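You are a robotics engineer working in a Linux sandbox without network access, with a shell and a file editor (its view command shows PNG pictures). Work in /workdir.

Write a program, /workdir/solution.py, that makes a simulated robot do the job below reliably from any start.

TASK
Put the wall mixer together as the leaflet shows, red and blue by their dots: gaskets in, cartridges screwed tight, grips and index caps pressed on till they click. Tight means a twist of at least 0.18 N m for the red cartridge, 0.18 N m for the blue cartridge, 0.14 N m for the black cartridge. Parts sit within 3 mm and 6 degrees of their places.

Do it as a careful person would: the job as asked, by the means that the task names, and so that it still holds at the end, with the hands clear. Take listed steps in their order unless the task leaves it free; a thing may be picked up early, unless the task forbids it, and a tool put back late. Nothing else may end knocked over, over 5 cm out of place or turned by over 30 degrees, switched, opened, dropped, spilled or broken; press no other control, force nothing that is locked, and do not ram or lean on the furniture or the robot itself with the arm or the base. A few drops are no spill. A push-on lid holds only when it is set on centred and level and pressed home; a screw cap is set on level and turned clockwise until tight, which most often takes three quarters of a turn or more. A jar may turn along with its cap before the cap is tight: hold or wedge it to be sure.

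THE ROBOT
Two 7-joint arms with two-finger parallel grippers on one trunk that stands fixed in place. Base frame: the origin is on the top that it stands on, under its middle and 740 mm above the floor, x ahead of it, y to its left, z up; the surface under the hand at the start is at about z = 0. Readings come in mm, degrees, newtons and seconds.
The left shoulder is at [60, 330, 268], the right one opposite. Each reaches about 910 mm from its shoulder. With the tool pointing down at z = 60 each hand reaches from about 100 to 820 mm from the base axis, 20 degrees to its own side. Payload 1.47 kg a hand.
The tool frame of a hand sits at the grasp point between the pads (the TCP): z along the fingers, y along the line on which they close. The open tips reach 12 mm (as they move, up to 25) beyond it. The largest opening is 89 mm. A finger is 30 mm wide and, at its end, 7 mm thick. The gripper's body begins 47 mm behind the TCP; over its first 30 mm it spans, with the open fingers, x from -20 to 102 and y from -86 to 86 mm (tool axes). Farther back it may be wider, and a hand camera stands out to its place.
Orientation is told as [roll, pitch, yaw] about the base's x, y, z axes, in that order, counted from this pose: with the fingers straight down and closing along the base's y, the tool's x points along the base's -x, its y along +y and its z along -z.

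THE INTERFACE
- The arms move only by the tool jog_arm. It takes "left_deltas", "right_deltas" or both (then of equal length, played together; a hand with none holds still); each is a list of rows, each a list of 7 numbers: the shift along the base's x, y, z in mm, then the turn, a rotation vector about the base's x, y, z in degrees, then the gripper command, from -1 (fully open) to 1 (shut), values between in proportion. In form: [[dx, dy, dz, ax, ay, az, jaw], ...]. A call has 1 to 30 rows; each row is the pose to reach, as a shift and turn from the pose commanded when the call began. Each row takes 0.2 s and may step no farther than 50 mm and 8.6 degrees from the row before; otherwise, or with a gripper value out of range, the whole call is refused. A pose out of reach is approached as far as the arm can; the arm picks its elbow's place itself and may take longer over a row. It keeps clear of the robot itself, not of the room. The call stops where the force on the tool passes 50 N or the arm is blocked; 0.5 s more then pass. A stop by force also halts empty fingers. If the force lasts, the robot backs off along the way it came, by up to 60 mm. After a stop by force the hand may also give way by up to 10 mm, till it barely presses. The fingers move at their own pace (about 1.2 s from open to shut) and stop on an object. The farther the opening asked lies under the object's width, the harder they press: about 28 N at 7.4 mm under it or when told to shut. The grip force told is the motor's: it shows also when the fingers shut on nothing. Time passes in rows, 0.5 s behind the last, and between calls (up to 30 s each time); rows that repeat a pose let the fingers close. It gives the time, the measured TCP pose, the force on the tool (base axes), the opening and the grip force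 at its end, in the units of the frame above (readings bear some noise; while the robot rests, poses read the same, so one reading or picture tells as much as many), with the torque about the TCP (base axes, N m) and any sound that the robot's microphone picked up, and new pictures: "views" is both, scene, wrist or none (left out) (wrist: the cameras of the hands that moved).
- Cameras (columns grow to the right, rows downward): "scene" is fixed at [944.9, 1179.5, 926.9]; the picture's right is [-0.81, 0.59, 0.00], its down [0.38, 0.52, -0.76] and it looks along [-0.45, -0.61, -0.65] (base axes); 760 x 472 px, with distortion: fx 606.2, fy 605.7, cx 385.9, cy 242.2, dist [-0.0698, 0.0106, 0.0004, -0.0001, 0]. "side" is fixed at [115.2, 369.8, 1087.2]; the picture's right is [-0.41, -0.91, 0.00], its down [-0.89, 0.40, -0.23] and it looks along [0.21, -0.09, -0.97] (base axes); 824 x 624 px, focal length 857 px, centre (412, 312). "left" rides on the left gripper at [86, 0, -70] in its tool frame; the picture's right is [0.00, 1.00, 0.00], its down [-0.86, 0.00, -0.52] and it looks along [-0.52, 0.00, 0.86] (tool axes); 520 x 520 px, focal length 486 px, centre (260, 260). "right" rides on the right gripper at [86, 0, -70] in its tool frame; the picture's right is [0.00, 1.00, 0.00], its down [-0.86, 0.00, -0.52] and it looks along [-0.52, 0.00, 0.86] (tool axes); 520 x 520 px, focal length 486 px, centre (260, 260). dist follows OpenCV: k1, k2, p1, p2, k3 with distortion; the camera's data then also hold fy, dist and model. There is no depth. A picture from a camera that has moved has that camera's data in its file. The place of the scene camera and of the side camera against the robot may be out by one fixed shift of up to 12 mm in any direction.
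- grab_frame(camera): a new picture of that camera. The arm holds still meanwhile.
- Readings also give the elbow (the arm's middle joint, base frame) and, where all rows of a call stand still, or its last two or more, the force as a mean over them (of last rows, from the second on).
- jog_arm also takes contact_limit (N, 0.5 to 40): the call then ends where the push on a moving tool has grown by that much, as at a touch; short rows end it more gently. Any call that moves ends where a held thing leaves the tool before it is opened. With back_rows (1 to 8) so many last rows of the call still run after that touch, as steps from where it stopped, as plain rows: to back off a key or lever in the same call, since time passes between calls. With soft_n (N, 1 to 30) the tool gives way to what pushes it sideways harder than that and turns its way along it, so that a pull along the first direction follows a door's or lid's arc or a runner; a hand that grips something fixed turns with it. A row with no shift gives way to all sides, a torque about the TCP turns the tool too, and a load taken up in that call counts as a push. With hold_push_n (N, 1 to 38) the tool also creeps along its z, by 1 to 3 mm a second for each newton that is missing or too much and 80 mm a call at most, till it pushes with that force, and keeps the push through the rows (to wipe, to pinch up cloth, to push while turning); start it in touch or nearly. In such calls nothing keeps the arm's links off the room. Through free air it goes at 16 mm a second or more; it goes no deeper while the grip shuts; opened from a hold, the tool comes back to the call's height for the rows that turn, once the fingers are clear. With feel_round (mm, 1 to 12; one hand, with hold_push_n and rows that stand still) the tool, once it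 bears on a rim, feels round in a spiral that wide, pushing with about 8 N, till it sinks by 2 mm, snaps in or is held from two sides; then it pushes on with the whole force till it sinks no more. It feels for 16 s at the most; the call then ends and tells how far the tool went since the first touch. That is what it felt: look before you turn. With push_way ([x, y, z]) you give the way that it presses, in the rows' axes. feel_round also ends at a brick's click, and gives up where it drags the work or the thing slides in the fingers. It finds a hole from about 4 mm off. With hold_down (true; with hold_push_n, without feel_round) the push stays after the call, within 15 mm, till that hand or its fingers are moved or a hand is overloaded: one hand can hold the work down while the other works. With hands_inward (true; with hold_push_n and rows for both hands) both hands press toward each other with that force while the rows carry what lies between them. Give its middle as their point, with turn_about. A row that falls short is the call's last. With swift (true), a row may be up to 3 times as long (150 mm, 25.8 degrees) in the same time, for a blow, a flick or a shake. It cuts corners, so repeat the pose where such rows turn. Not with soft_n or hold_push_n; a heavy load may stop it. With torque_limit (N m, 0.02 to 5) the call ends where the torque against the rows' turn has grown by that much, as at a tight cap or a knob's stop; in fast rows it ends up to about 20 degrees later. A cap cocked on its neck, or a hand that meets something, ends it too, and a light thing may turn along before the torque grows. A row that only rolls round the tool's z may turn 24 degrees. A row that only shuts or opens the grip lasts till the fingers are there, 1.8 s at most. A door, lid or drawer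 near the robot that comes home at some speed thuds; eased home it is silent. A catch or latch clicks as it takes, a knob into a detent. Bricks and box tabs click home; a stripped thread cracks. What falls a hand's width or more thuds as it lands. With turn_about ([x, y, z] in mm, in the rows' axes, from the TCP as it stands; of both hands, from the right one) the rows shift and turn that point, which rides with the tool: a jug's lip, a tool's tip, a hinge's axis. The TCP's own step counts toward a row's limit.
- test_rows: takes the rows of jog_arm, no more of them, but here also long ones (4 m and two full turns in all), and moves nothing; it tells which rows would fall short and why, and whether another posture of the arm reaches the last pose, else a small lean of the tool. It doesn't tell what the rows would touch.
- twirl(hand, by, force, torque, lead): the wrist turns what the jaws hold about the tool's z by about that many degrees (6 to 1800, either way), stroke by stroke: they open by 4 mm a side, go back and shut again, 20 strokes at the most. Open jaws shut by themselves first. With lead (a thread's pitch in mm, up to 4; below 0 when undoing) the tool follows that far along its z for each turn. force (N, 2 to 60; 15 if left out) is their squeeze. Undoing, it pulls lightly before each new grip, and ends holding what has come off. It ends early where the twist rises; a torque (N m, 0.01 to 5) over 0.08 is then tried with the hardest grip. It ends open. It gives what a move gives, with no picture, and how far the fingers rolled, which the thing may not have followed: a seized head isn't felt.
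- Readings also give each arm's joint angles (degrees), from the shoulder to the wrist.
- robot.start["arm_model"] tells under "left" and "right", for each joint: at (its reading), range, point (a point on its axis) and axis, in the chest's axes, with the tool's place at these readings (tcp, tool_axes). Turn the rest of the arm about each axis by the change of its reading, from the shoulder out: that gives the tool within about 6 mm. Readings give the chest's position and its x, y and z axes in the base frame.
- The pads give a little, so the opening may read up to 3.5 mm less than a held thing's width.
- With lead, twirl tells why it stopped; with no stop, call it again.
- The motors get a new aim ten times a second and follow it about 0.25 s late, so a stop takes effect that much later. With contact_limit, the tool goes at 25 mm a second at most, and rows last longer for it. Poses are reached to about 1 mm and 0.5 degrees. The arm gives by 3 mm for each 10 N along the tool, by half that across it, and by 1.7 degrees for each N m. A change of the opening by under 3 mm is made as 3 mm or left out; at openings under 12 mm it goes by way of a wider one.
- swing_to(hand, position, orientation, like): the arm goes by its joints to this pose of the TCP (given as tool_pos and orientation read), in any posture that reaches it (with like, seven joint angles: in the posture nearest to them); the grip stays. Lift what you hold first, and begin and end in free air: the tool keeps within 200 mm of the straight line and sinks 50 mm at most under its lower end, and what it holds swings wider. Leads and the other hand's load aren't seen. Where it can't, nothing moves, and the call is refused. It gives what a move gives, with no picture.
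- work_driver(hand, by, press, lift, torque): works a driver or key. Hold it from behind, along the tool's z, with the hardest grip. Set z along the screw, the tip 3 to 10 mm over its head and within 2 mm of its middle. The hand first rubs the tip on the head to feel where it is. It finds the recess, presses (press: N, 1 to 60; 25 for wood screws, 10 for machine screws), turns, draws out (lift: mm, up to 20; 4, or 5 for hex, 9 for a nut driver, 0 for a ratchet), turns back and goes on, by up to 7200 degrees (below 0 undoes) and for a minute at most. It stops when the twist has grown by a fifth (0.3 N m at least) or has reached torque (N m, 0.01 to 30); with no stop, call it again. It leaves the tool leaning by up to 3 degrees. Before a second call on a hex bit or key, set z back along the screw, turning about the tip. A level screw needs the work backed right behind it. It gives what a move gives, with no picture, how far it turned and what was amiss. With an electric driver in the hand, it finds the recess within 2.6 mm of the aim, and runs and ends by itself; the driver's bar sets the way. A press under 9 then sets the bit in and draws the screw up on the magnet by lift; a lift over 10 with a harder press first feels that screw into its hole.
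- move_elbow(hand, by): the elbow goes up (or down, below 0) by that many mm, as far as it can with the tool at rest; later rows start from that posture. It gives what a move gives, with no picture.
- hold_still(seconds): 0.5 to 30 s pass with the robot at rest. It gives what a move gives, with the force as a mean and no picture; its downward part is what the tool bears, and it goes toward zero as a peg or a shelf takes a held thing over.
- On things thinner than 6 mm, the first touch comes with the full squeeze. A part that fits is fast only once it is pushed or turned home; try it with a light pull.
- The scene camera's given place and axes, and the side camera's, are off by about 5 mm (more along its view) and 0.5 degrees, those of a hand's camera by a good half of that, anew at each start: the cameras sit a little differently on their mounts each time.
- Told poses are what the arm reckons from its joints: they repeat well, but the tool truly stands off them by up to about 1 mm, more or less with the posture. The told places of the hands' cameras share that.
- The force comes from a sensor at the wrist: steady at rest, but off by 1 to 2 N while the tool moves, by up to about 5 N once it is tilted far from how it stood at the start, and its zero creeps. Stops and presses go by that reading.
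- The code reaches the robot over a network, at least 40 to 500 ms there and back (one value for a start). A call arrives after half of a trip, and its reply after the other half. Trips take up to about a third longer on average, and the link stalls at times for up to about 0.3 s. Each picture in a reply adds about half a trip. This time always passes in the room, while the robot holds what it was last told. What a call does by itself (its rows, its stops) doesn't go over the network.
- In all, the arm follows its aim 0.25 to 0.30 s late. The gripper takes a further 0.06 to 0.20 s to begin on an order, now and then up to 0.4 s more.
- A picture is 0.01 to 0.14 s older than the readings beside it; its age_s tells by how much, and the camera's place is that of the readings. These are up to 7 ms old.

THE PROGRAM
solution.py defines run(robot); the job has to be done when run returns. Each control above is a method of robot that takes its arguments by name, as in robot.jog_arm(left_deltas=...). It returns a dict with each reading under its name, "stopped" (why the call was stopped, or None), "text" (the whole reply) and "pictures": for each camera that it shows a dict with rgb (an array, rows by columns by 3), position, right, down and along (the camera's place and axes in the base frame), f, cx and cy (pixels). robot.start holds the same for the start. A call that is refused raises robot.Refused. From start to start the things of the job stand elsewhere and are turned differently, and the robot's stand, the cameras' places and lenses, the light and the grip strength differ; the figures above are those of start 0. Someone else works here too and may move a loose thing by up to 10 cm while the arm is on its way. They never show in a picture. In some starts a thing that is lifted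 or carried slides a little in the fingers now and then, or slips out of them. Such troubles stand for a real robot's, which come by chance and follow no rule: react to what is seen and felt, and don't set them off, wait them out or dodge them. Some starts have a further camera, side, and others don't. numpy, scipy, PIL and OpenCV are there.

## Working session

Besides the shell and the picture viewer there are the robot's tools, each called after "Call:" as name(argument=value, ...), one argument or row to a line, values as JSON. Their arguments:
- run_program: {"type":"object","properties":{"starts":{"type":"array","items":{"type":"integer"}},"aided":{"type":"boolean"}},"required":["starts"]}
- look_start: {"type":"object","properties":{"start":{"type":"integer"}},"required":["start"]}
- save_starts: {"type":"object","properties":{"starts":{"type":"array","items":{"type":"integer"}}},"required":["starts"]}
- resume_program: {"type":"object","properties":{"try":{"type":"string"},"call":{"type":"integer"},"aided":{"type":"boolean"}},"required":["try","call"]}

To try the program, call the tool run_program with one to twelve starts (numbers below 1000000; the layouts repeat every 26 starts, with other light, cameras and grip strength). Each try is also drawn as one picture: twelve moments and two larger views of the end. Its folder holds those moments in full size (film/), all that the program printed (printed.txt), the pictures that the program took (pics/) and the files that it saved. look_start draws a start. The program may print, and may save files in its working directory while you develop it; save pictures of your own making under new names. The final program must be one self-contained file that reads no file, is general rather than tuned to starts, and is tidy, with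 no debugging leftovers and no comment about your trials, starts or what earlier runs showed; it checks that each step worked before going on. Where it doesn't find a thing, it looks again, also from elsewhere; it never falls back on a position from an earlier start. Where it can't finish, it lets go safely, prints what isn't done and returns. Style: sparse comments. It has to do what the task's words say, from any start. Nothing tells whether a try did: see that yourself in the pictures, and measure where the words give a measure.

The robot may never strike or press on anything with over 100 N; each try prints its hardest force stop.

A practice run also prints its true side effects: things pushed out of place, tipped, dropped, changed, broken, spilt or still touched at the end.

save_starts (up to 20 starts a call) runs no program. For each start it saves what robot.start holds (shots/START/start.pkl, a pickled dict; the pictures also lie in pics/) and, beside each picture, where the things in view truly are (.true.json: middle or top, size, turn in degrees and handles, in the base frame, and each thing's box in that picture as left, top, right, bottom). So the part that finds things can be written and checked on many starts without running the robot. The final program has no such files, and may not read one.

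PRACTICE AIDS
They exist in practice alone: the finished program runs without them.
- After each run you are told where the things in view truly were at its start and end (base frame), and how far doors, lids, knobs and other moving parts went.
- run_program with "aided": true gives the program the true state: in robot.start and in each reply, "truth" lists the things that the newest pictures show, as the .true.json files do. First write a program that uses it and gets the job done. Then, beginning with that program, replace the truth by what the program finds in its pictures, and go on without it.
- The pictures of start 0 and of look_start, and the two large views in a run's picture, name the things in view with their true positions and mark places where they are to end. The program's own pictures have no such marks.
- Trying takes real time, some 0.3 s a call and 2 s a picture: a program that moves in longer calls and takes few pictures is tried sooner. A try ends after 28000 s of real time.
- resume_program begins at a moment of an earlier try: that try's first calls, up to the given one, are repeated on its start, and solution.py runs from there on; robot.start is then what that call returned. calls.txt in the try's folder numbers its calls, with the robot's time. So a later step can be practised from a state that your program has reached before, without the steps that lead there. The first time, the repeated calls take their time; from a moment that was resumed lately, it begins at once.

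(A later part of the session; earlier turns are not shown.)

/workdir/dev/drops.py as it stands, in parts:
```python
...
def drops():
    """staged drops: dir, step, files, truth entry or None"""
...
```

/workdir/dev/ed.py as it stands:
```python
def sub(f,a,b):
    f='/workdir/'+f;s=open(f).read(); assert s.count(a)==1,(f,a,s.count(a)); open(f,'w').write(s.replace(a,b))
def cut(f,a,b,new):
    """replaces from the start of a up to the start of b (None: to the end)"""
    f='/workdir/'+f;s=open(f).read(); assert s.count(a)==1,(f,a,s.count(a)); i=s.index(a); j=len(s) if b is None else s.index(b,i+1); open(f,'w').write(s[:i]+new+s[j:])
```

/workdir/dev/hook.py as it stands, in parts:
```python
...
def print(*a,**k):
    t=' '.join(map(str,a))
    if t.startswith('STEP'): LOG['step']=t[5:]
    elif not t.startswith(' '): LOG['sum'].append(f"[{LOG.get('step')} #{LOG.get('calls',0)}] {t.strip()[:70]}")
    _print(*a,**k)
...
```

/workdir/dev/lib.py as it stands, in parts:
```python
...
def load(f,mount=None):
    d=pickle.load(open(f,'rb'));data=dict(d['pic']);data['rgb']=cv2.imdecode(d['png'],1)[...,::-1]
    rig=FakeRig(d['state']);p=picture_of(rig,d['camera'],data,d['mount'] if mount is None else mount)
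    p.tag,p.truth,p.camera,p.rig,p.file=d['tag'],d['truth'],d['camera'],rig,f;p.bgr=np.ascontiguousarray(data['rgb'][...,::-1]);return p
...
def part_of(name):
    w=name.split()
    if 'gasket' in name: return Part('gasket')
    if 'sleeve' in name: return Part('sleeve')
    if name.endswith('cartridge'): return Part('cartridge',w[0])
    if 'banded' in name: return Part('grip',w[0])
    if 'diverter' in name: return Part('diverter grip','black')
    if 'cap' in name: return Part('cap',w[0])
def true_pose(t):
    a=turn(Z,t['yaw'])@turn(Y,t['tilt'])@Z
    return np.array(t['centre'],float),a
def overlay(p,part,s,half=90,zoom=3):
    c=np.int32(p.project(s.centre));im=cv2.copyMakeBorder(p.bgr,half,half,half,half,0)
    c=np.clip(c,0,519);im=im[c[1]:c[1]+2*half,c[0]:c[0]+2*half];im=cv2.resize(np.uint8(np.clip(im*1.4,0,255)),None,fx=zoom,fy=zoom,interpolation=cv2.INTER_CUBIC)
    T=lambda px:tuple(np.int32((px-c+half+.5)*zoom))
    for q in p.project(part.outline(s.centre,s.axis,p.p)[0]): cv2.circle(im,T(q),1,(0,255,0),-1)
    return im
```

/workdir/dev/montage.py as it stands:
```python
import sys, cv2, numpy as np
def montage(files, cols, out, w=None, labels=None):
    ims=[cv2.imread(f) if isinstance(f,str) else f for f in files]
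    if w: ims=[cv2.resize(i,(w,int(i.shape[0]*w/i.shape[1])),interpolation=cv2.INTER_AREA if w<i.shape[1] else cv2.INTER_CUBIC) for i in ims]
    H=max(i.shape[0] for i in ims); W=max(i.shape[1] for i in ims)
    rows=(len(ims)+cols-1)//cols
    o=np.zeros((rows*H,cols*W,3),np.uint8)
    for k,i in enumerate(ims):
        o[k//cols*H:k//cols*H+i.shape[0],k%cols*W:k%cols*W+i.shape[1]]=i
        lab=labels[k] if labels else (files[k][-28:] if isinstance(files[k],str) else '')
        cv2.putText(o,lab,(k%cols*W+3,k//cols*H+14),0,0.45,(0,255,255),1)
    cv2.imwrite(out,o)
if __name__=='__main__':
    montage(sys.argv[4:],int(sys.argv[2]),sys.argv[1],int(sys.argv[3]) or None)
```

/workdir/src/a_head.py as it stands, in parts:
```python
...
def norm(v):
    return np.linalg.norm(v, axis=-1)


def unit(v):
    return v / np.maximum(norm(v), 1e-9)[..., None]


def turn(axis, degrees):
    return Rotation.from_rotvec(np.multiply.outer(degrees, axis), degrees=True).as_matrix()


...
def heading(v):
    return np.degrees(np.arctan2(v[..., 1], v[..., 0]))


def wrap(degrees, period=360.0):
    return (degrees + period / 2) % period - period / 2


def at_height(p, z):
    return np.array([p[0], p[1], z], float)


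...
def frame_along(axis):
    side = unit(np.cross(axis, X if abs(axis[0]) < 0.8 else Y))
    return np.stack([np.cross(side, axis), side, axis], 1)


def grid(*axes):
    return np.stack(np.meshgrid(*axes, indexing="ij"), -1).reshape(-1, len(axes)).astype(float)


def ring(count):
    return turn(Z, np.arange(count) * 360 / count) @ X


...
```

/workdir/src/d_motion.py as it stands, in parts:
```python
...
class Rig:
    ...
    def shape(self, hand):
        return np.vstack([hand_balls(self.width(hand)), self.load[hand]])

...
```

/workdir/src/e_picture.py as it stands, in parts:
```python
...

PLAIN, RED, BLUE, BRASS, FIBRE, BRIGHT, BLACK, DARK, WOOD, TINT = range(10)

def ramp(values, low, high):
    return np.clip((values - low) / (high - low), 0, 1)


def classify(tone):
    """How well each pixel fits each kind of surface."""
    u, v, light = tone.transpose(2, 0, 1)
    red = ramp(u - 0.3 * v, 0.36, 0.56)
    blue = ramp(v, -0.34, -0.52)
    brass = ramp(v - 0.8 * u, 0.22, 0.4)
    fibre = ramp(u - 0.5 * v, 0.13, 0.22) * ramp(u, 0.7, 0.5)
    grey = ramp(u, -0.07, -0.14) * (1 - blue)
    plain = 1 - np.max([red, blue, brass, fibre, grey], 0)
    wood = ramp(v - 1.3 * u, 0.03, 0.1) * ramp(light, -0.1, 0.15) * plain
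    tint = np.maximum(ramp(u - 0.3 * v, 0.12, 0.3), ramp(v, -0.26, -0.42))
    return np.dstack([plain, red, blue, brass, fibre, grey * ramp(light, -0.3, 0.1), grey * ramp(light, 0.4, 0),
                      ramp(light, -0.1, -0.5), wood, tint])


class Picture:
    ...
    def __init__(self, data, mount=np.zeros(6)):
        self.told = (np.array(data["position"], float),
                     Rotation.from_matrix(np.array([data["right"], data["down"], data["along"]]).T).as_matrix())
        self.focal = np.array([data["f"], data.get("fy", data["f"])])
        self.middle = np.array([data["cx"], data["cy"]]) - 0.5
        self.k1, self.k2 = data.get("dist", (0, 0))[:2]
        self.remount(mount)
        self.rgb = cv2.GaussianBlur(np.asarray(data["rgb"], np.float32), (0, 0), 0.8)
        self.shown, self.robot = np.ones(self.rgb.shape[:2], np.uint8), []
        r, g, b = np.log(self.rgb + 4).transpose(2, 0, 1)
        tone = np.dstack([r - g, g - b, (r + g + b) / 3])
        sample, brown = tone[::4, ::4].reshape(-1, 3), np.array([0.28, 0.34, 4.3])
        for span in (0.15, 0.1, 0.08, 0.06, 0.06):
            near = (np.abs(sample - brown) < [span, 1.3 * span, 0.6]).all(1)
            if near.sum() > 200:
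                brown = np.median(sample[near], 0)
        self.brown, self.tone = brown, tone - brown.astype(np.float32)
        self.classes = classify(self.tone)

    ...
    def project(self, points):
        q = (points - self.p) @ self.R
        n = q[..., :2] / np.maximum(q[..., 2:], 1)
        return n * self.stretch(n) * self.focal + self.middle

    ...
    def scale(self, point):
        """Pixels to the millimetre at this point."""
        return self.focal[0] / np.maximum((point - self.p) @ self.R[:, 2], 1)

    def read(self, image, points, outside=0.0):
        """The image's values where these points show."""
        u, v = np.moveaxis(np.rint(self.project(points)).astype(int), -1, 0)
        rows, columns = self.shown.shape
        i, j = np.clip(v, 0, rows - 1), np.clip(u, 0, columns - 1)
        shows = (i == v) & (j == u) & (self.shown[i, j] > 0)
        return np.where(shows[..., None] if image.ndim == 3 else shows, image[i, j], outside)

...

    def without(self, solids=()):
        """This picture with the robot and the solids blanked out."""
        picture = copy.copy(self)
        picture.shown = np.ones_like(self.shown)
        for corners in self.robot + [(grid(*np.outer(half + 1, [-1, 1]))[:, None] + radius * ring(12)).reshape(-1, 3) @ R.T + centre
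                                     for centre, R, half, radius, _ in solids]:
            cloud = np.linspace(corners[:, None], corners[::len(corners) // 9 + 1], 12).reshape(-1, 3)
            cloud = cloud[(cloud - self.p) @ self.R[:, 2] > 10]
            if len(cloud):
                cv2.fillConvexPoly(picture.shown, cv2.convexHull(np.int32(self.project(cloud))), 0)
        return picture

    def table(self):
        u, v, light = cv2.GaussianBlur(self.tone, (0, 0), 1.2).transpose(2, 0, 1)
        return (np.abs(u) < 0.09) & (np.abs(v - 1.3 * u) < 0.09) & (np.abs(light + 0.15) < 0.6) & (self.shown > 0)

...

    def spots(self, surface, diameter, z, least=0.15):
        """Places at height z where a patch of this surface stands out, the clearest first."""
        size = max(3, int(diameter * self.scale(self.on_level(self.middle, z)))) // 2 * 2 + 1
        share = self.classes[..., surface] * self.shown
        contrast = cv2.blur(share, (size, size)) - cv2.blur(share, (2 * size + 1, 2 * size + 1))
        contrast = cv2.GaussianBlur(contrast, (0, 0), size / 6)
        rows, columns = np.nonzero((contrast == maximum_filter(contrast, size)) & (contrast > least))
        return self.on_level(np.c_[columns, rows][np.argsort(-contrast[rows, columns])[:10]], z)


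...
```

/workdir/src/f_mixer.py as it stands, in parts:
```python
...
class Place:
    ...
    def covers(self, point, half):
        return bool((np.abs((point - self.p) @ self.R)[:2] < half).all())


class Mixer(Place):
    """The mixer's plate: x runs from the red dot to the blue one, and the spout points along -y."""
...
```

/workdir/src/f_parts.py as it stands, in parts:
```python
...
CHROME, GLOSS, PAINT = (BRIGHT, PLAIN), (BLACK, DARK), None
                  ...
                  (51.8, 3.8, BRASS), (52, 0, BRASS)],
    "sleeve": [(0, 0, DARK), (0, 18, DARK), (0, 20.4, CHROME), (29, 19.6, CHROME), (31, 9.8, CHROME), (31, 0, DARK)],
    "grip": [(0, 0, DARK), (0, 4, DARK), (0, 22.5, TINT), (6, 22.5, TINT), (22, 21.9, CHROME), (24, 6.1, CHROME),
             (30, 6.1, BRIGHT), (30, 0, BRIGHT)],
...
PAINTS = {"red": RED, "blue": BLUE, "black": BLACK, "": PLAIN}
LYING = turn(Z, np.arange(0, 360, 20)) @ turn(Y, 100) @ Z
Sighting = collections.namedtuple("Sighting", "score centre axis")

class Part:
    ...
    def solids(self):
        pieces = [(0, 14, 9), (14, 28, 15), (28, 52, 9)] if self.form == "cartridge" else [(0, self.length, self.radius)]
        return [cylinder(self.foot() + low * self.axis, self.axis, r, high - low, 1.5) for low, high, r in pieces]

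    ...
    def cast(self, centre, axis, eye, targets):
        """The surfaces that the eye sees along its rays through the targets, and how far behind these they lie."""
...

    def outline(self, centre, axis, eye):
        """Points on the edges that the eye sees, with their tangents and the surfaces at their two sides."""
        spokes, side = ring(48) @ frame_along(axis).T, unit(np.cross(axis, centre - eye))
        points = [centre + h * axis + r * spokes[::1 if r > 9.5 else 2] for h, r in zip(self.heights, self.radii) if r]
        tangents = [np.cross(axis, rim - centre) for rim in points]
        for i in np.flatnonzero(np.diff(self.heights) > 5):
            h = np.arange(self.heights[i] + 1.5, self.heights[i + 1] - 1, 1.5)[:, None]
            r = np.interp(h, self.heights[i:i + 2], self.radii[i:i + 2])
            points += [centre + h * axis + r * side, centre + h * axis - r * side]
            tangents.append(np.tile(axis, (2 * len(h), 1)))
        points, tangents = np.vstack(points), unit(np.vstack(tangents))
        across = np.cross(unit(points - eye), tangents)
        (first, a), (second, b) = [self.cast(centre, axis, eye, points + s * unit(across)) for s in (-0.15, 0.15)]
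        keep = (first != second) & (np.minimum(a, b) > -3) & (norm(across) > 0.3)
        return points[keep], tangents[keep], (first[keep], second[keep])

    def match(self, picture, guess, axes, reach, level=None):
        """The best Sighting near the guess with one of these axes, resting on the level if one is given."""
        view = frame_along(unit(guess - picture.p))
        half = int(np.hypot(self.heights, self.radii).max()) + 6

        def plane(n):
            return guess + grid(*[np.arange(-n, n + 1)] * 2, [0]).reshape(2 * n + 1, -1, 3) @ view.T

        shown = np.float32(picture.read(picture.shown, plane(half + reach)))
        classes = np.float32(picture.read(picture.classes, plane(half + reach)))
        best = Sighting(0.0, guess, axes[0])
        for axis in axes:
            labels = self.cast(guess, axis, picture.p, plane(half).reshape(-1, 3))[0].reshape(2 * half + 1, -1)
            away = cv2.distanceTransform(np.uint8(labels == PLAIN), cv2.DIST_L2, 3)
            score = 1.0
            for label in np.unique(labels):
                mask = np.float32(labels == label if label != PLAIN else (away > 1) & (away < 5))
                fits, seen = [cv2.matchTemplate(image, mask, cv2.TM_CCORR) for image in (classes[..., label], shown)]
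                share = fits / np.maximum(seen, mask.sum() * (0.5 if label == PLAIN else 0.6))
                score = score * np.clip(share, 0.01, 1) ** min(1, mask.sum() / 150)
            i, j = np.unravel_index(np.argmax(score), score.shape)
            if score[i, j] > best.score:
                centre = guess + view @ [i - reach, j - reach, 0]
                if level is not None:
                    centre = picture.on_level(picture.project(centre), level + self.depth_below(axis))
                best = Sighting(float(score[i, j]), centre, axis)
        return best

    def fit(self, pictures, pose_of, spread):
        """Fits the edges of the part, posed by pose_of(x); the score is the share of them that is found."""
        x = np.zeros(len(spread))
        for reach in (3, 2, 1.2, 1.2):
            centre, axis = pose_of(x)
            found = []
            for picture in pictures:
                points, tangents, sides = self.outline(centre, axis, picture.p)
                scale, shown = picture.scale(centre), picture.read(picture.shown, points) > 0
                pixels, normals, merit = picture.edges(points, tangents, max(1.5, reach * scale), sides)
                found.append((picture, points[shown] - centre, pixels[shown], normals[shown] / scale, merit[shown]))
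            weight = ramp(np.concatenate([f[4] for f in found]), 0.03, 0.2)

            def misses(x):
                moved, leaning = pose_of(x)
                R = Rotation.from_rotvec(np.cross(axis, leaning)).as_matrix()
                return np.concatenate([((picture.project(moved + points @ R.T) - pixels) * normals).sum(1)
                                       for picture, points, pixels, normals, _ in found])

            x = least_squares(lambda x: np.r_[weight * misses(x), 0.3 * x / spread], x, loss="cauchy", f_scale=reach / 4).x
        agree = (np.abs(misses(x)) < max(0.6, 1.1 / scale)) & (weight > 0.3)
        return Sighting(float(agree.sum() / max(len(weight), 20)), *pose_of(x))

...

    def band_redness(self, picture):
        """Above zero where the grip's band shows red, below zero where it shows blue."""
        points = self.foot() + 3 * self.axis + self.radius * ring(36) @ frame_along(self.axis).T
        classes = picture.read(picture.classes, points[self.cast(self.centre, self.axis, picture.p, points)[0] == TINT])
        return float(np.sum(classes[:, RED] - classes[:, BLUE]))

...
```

View /workdir/tmp/m.png

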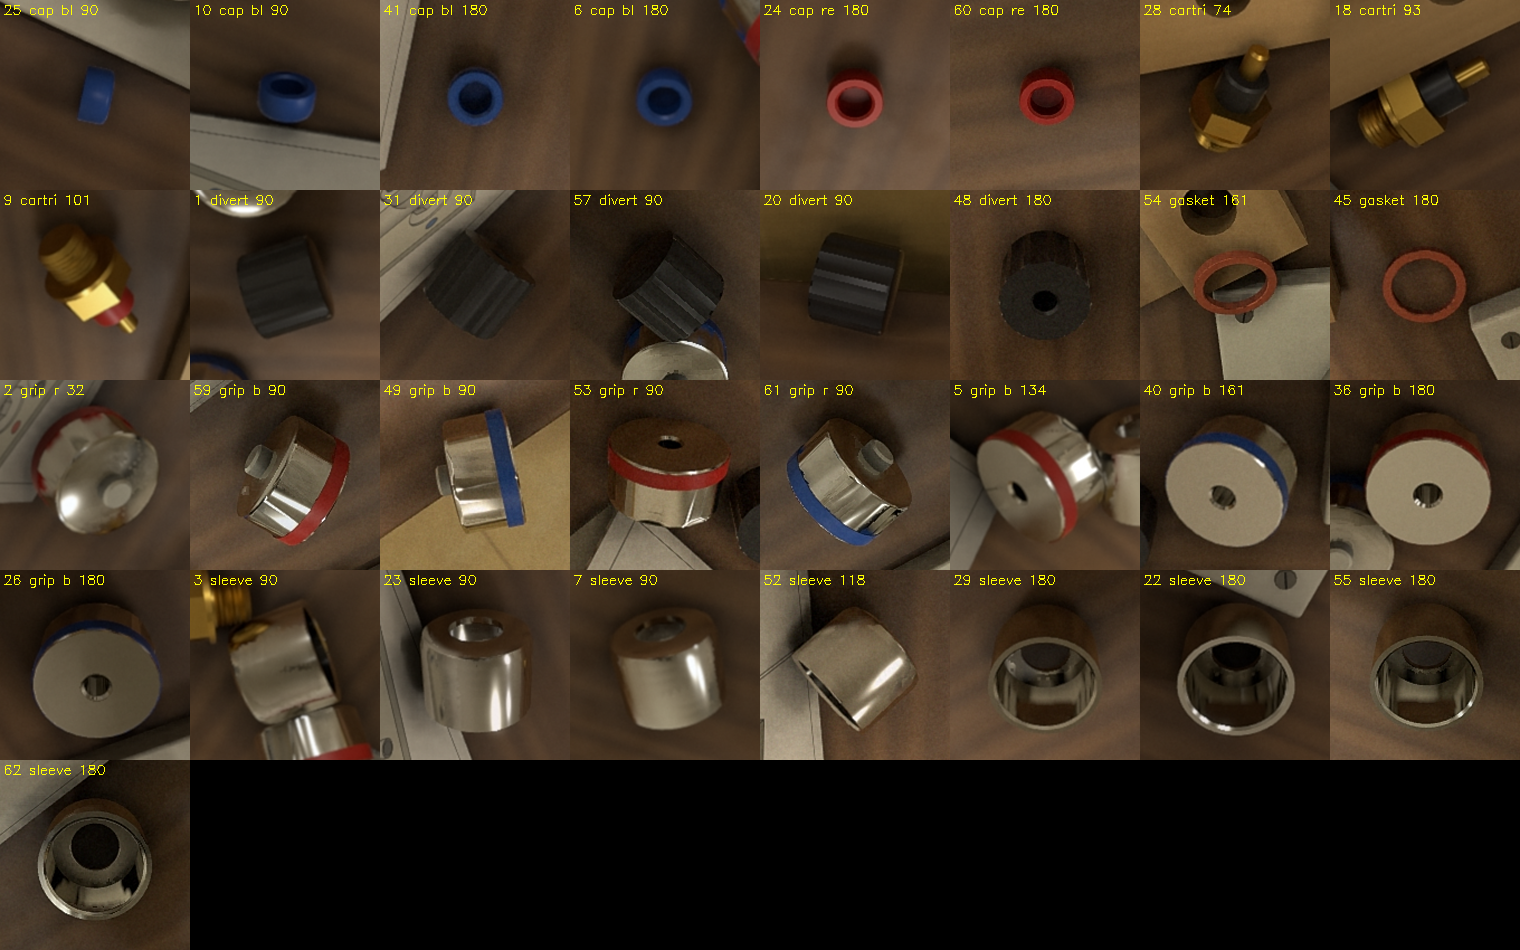

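```bash
cd /workdir && cp -r src tmp/src_v1 && PYTHONPATH=dev python3 - <<'E'
from ed import *
f='src/e_picture.py'
sub(f,'PLAIN, RED, BLUE, BRASS, FIBRE, BRIGHT, BLACK, DARK, WOOD, TINT = range(10)','PLAIN, RED, BLUE, BRASS, FIBRE, BRIGHT, BLACK, DARK, HOLLOW, WOOD, TINT = range(11)')
sub(f,'''    return np.dstack([plain, red, blue, brass, fibre, grey * ramp(light, -0.3, 0.1), grey * ramp(light, 0.4, 0),
                      ramp(light, -0.1, -0.5), wood, tint])
''','''    dark = ramp(light, -0.1, -0.5)
    return np.dstack([plain, red, blue, brass, fibre, grey * ramp(light, -0.3, 0.1), grey * ramp(light, 0.4, 0),
                      dark, np.maximum(grey, dark), wood, tint])


def edge_field(image, faint):
    """The direction of the edges as doubled angles; faint edges count less."""
    dx, dy = [cv2.Sobel(np.float32(image), -1, *order, scale=1 / 8) for order in ((1, 0), (0, 1))]
    field = np.dstack([(dx * dx - dy * dy).sum(2), (2 * dx * dy).sum(2)])
    return field / (norm(field)[..., None] + faint ** 2)
''')
sub(f,'self.shown, self.robot = np.ones(self.rgb.shape[:2], np.uint8), []','self.shown, self.robot, self.cluttered = np.ones(self.rgb.shape[:2], np.uint8), [], False')
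sub(f,'''    def without(self, solids=()):
        """This picture with the robot and the solids blanked out."""
        picture = copy.copy(self)
        picture.shown = np.ones_like(self.shown)
''','''    def without(self, solids=(), cluttered=False):
        """This picture with the robot and the solids blanked out; cluttered if more than the table lies behind the parts."""
        picture = copy.copy(self)
        picture.shown, picture.cluttered = np.ones_like(self.shown), cluttered
''')
sub(f,'''    def spots(self, surface, diameter, z, least=0.15):
        """Places at height z where a patch of this surface stands out, the clearest first."""''','''    def spots(self, surface, diameter, z, least=0.15):
        """Places at height z where a patch of this surface, or else of anything but table, stands out."""''')
sub(f,'share = self.classes[..., surface] * self.shown','share = np.float32(self.classes[..., surface] if surface else ~self.table()) * self.shown')
f='src/f_parts.py'
sub(f,'''"sleeve": [(0, 0, DARK), (0, 18, DARK), (0, 20.4, CHROME), (29, 19.6, CHROME), (31, 9.8, CHROME), (31, 0, DARK)],''','''"sleeve": [(0, 0, HOLLOW), (0, 18, HOLLOW), (0, 20.4, CHROME), (29, 19.6, CHROME), (31, 9.8, CHROME), (31, 0, DARK)],''')
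sub(f,'''LYING = turn(Z, np.arange(0, 360, 20)) @ turn(Y, 100) @ Z
''','''# Height and radius of the hole that tells the two ends of a part apart.
BORES = {"sleeve": (31, 9.8), "diverter grip": (0, 4), "cap": (0, 6.5)}
LYING = turn(Z, np.arange(0, 360, 20)) @ turn(Y, 100) @ Z
RESTING = np.vstack([Z, -Z, ring(18)])
TUMBLED = np.vstack([RESTING] + [turn(Z, np.arange(0, 360, step)) @ turn(Y, 90 + side * slope) @ Z
                                 for slope, step in ((22, 24), (45, 30), (68, 60)) for side in (-1, 1)])
''')
sub(f,'''    def outline(self, centre, axis, eye):
        """Points on the edges that the eye sees, with their tangents and the surfaces at their two sides."""
''','''    def outline(self, centre, axis, picture):
        """Points on the edges that show, with their tangents and the surfaces at their two sides."""
        eye = picture.p
''')
sub(f,'''        keep = (first != second) & (np.minimum(a, b) > -3) & (norm(across) > 0.3)
        return points[keep], tangents[keep], (first[keep], second[keep])
''','''        keep = ((first != second) | picture.cluttered & (np.abs(a - b) > 99)) & (np.minimum(a, b) > -3) & (norm(across) > 0.3)
        return points[keep], tangents[keep], None if picture.cluttered else (first[keep], second[keep])
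''')
sub(f,'self.outline(centre, axis, picture.p)','self.outline(centre, axis, picture)')
cut(f,'        shown = np.float32(picture.read(picture.shown, plane','            i, j = np.unravel','''        shown, classes, rgb = [np.float32(picture.read(image, plane(half + reach))) for image in (picture.shown, picture.classes, picture.rgb)]
        field = edge_field(np.log(rgb + 4), 0.06) * cv2.erode(shown, np.ones((3, 3)))[..., None]

        def share(image, template, least):
            size = norm(np.atleast_3d(template))
            seen = np.maximum(cv2.matchTemplate(shown, size, cv2.TM_CCORR), least * size.sum() + 1e-3)
            return np.clip(cv2.matchTemplate(image, template, cv2.TM_CCORR) / seen, 0.01, 1)

        best = Sighting(0.0, guess, axes[0])
        for axis in axes:
            labels, depth = [a.reshape(2 * half + 1, -1) for a in self.cast(guess, axis, picture.p, plane(half).reshape(-1, 3))]
            masks = {label: np.float32(labels == label) for label in np.unique(labels) if label != PLAIN}
            if picture.cluttered:
                score = share(field, edge_field(np.dstack([depth < 999, labels > 0, *masks.values()]), 0.5), 0.7)
            else:
                away = cv2.distanceTransform(np.uint8(labels == PLAIN), cv2.DIST_L2, 3)
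                score = share(classes[..., PLAIN], np.float32((away > 1) & (away < 5)), 0.5)
            for label, mask in masks.items():
                score = score * share(classes[..., label], mask, 0.6) ** min(1, mask.sum() / 150, 1 - picture.cluttered / 2)
''')
sub(f,'''    def band_redness(''','''    def fit_freely(self, pictures, sighting):
        frame = frame_along(sighting.axis)
        return self.fit(pictures, lambda x: (sighting.centre + x[:3], unit(frame @ [x[3], x[4], 57])), np.array([20, 20, 4, 15, 15]))

    def right_end_up(self, pictures, sighting):
        """Turns the sighting end for end if the part's bore shows at the other end."""
        def evidence(axis):
            height, radius = BORES[self.form]
            middle, spokes = sighting.centre + (height - self.length / 2) * axis, ring(32) @ frame_along(axis).T
            total = 0.0
            for picture in pictures:
                facing, points = axis @ unit(picture.p - middle), middle + radius * spokes
                if facing > 0.2 and picture.read(picture.shown, points).mean() > 0.7:
                    u, v = unit(picture.project(points + np.cross(axis, spokes)) - picture.project(points)).T
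                    shifts = grid(*[np.arange(-2, 2.1, 0.4)] * 2, [0]) @ picture.R.T
                    field = picture.read(edge_field(np.log(picture.rgb + 4), 0.1 / picture.scale(middle)), points + shifts[:, None])
                    total += facing * ((field * np.c_[v * v - u * u, -2 * u * v]).sum(2).mean(1).max() - 0.45)
            return total

        self.ev = self.form in BORES and (evidence(sighting.axis), evidence(-sighting.axis))
        flip = self.form in BORES and evidence(-sighting.axis) > evidence(sighting.axis)
        return sighting._replace(axis=-sighting.axis) if flip or self.form == "gasket" and sighting.axis[2] < 0 else sighting

    def make_out(self, pictures, guess, level):
        """The best Sighting in any pose near the guess, from several close pictures."""
        def likeness(sighting):
            return np.mean([self.match(picture, sighting.centre, [sighting.axis], 3).score for picture in pictures])

        tries = []
        for picture in pictures:
            tries += sorted((self.match(picture, guess, [axis], 16, level) for axis in TUMBLED), key=lambda s: -s.score)[:6]
        fits = [self.fit_freely(pictures, self.fit_freely(pictures, s)) for s in sorted(tries, key=likeness)[-6:]]
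        return self.right_end_up(pictures, max((s._replace(score=s.score * likeness(s)) for s in fits), key=lambda s: s.score))

    def band_redness(''')
sub('dev/lib.py','part.outline(s.centre,s.axis,p.p)','part.outline(s.centre,s.axis,p)')
E
cat > dev/t_tumble.py <<'E'
from drops import *
rng=np.random.default_rng(0);ims=[];names=[];sel=[int(a) for a in sys.argv[1:]];E=[]
for i,d in enumerate(drops()):
    t=d['t'];off=rng.uniform(-7,7,3)
    if not(t and t['centre'][2]>0 and len(d['files'])>2) or (sel and i not in sel): continue
    m=Mixer(*d['mixer']);part=part_of(t['name']);P=[load(f) for f in d['files'][1:]]
    t=min([x for x in P[-1].truth if x['name']==t['name']]+[t],key=lambda x:norm(np.subtract(x['centre'],t['centre']))//60);c,a=true_pose(t)
    P=[p.without(m.solids()[1:],True) for p in P];level=15*m.covers(c,[139,62.5]);t0=time.time()
    s=part.make_out(P,at_height(c+off,level+min(part.radius,15)),level)
    ang=np.degrees(np.arccos(np.clip(s.axis@a,-1,1)));tilt=np.degrees(np.arccos(s.axis[2]))
    if part.form=='gasket': ang=min(ang,180-ang)
    bad=norm(s.centre-c)>2.5 or ang>8;E.append(np.r_[s.score,s.centre-c,ang])
    if bad or sel or s.score<.3 or (part.ev and abs(part.ev[0]-part.ev[1])<.2):
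        print(i,t['name'],t['tilt'],'%.2f'%s.score,s.centre-c,'ang %.0f tilt %.0f'%(ang,tilt),np.round(part.ev,2) if part.ev else '','%.0fs'%(time.time()-t0),'BAD'*bool(bad))
        ims+=[overlay(p,part,s) for p in P];names+=[str(i)]*2
E=np.array(E);print(len(E),np.median(E,0),np.median(abs(E),0),np.sort(E[:,0]))
montage(ims[:24],6,'tmp/m.png',250,names[:24])
E
./py dev/t_tumble.py
```

```text
1 black diverter grip 90 0.56 [-0.13 -0.23 -0.47] ang 89 tilt 92 [-0.11 -0.23] 2s BAD
2 red banded grip 32 0.30 [-1.21 -0.35 -1.19] ang 20 tilt 32  2s BAD
3 chrome sleeve 90 0.46 [-1.3  -0.51 -0.18] ang 89 tilt 88 [0.07 0.  ] 2s BAD
5 red banded grip 134 0.19 [-1.25 -0.73 -0.94] ang 78 tilt 136  2s BAD
6 blue index cap 180 0.75 [-0.6  -0.84  1.32] ang 178 tilt 2 [0.63 0.  ] 1s BAD
7 chrome sleeve 90 0.43 [-1.21  0.58 -0.05] ang 90 tilt 87 [0.11 0.  ] 2s BAD
9 red cartridge 101 0.48 [ 0.09  0.02 -0.19] ang 94 tilt 101  3s BAD
10 blue index cap 90 0.83 [-0.56  0.36 -0.15] ang 89 tilt 92 [-0.02 -0.01] 1s BAD
18 black cartridge 93 0.36 [-0.01 -0.02  0.47] ang 87 tilt 94  3s BAD
20 black diverter grip 90 0.51 [-1.2   1.33  5.25] ang 91 tilt 90 [ 0.   -0.02] 2s BAD
22 chrome sleeve 180 0.53 [ 0.33 -0.19 -0.63] ang 0 tilt 180 [ 0.   -0.19] 2s 
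23 chrome sleeve 90 0.42 [-0.42 -0.03  0.14] ang 90 tilt 89 [0.14 0.  ] 2s BAD
24 red index cap 180 0.71 [ 0.53 -0.16  2.68] ang 177 tilt 3 [0.17 0.  ] 1s BAD
25 blue index cap 90 0.82 [-0.27  0.49 -1.  ] ang 90 tilt 91 [ 0.   -0.04] 1s BAD
26 blue banded grip 180 0.25 [4.38 0.56 7.5 ] ang 157 tilt 23  3s BAD
28 black cartridge 74 0.45 [-0.44 -0.67  0.15] ang 147 tilt 74  3s BAD
29 chrome sleeve 180 0.47 [ 0.4   0.64 -2.53] ang 1 tilt 179 [ 0.  -0.2] 3s BAD
30 blue index cap 0 0.83 [0.01 0.2  1.01] ang 178 tilt 178 [-0.15  0.  ] 1s BAD
31 black diverter grip 90 0.38 [-0.44 -0.98 -1.1 ] ang 91 tilt 93 [-0.09 -0.11] 2s BAD
33 red index cap 0 0.75 [-0.16  0.32  0.43] ang 176 tilt 176 [-0.15  0.  ] 1s BAD
36 red banded grip 180 0.26 [1.34 0.79 5.81] ang 158 tilt 22  3s BAD
40 blue banded grip 161 0.25 [ 0.28 -3.82 10.38] ang 127 tilt 37  3s BAD
41 blue index cap 180 0.81 [ 0.35 -0.2   1.6 ] ang 178 tilt 2 [0.99 0.  ] 2s BAD
43 red index cap 0 0.80 [ 0.57 -0.17  1.26] ang 1 tilt 1 [0.08 0.  ] 1s 
49 blue banded grip 90 0.44 [ 0.97  0.18 -0.22] ang 90 tilt 90  2s BAD
50 red index cap 0 0.57 [0.01 0.71 0.4 ] ang 173 tilt 173 [-0.04  0.  ] 1s BAD
51 blue index cap 0 0.87 [-0.1   0.47 -1.92] ang 172 tilt 172 [ 0.   -0.04] 1s BAD
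52 chrome sleeve 118 0.32 [-0.47  1.08  0.86] ang 66 tilt 116 [ 0.   -0.16] 2s BAD
53 red banded grip 90 0.31 [ 0.97  0.09 -0.44] ang 91 tilt 92  2s BAD
54 fibre gasket 161 0.24 [  5.36  -0.84 -10.5 ] ang 68 tilt 56  2s BAD
56 blue index cap 0 0.83 [0.18 0.03 0.82] ang 178 tilt 178 [-0.17  0.  ] 1s BAD
57 black diverter grip 90 0.41 [ 0.21 -3.36  4.4 ] ang 91 tilt 90 [-0.37  0.  ] 2s BAD
59 red banded grip 90 0.37 [ 1.18 -0.02 -0.89] ang 90 tilt 89  2s BAD
60 red index cap 180 0.85 [-0.2  -0.05  1.51] ang 179 tilt 1 [0.23 0.  ] 1s BAD
61 blue banded grip 90 0.36 [-0.46 -0.4  -0.61] ang 91 tilt 92  3s BAD
62 chrome sleeve 180 0.46 [ 0.27  0.02 -1.07] ang 1 tilt 179 [ 0.   -0.14] 2s 
47 [ 0.51  0.01  0.02  0.07 89.86] [ 0.51  0.42  0.39  0.89 89.86] [0.19 0.24 0.25 0.25 0.26 0.3  0.31 0.32 0.34 0.36 0.36 0.37 0.38 0.41 0.42 0.43 0.44 0.44 0.45 0.46 0.46 0.47 0.48 0.51 0.53 0.56 0.57 0.57 0.57 0.62 0.65 0.68 0.68
 0.69 0.69 0.69 0.71 0.75 0.75 0.8  0.81 0.82 0.83 0.83 0.83 0.85 0.87]
```

```bash
cd /workdir && PYTHONPATH=dev python3 - <<'E'
from ed import *
f='src/f_parts.py'
sub(f,'(0, 4, DARK), (0, 22.5, TINT)','(0, 4, DARK), (0, 22.5, CHROME)')
sub(f,'facing, points = axis @ unit(picture.p - middle)','facing, points = unit(middle - sighting.centre) @ unit(picture.p - middle)')
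sub('dev/t_tumble.py',"    if part.form=='gasket': ang=min(ang,180-ang)\n","""    ang=abs(tilt-t['tilt'])
    if part.form=='gasket': ang=min(ang,abs(180-tilt-t['tilt']))
    elif 20<t['tilt']<160: ang=np.hypot(ang,wrap(heading(s.axis)-t['yaw'],90))
""")
E
./py dev/t_tumble.py
```

```text
2 red banded grip 32 0.30 [-1.21 -0.35 -1.19] ang 39 tilt 32  2s BAD
3 chrome sleeve 90 0.46 [-1.3  -0.51 -0.18] ang 2 tilt 88 [0.07 0.  ] 2s 
5 red banded grip 134 0.47 [-1.23 -0.79 -0.92] ang 36 tilt 136  3s BAD
7 chrome sleeve 90 0.43 [-1.21  0.58 -0.05] ang 3 tilt 87 [0.11 0.  ] 2s 
20 black diverter grip 90 0.51 [-1.2   1.33  5.25] ang 1 tilt 90 [0. 0.] 2s BAD
22 chrome sleeve 180 0.53 [ 0.33 -0.19 -0.63] ang 0 tilt 180 [ 0.   -0.19] 2s 
23 chrome sleeve 90 0.42 [-0.42 -0.03  0.14] ang 1 tilt 89 [0.14 0.  ] 2s 
24 red index cap 180 0.71 [ 0.53 -0.16  2.68] ang 3 tilt 177 [0.   0.86] 1s BAD
25 blue index cap 90 0.82 [-0.27  0.49 -1.  ] ang 1 tilt 91 [0.18 0.  ] 1s 
29 chrome sleeve 180 0.47 [ 0.4   0.64 -2.53] ang 1 tilt 179 [ 0.  -0.2] 2s BAD
30 blue index cap 0 0.83 [0.01 0.2  1.01] ang 2 tilt 2 [ 0.   -0.08] 1s 
31 black diverter grip 90 0.38 [-0.44 -0.98 -1.1 ] ang 3 tilt 93 [0. 0.] 2s 
33 red index cap 0 0.75 [-0.16  0.32  0.43] ang 176 tilt 176 [0.   0.05] 1s BAD
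43 red index cap 0 0.80 [ 0.57 -0.17  1.26] ang 1 tilt 1 [ 0.   -0.03] 1s 
51 blue index cap 0 0.87 [-0.1   0.47 -1.92] ang 8 tilt 8 [-0.19  0.  ] 1s 
52 chrome sleeve 118 0.32 [-0.47  1.08  0.86] ang 15 tilt 116 [ 0.   -0.16] 2s BAD
54 fibre gasket 161 0.24 [  5.36  -0.84 -10.5 ] ang 37 tilt 56  2s BAD
56 blue index cap 0 0.83 [0.18 0.03 0.82] ang 2 tilt 2 [ 0.   -0.11] 1s 
57 black diverter grip 90 0.41 [ 0.21 -3.36  4.4 ] ang 1 tilt 90 [ 0.   -0.03] 2s BAD
62 chrome sleeve 180 0.46 [ 0.27  0.02 -1.07] ang 1 tilt 179 [ 0.   -0.14] 2s 
47 [ 0.53  0.01  0.02 -0.18  1.54] [0.53 0.35 0.35 0.8  1.54] [0.24 0.3  0.32 0.34 0.36 0.37 0.38 0.4  0.41 0.42 0.43 0.43 0.44 0.44 0.45 0.46 0.46 0.47 0.47 0.48 0.49 0.51 0.51 0.53 0.56 0.57 0.57 0.57 0.59 0.62 0.65 0.68 0.68
 0.69 0.69 0.69 0.71 0.75 0.75 0.8  0.81 0.82 0.83 0.83 0.83 0.85 0.87]
```

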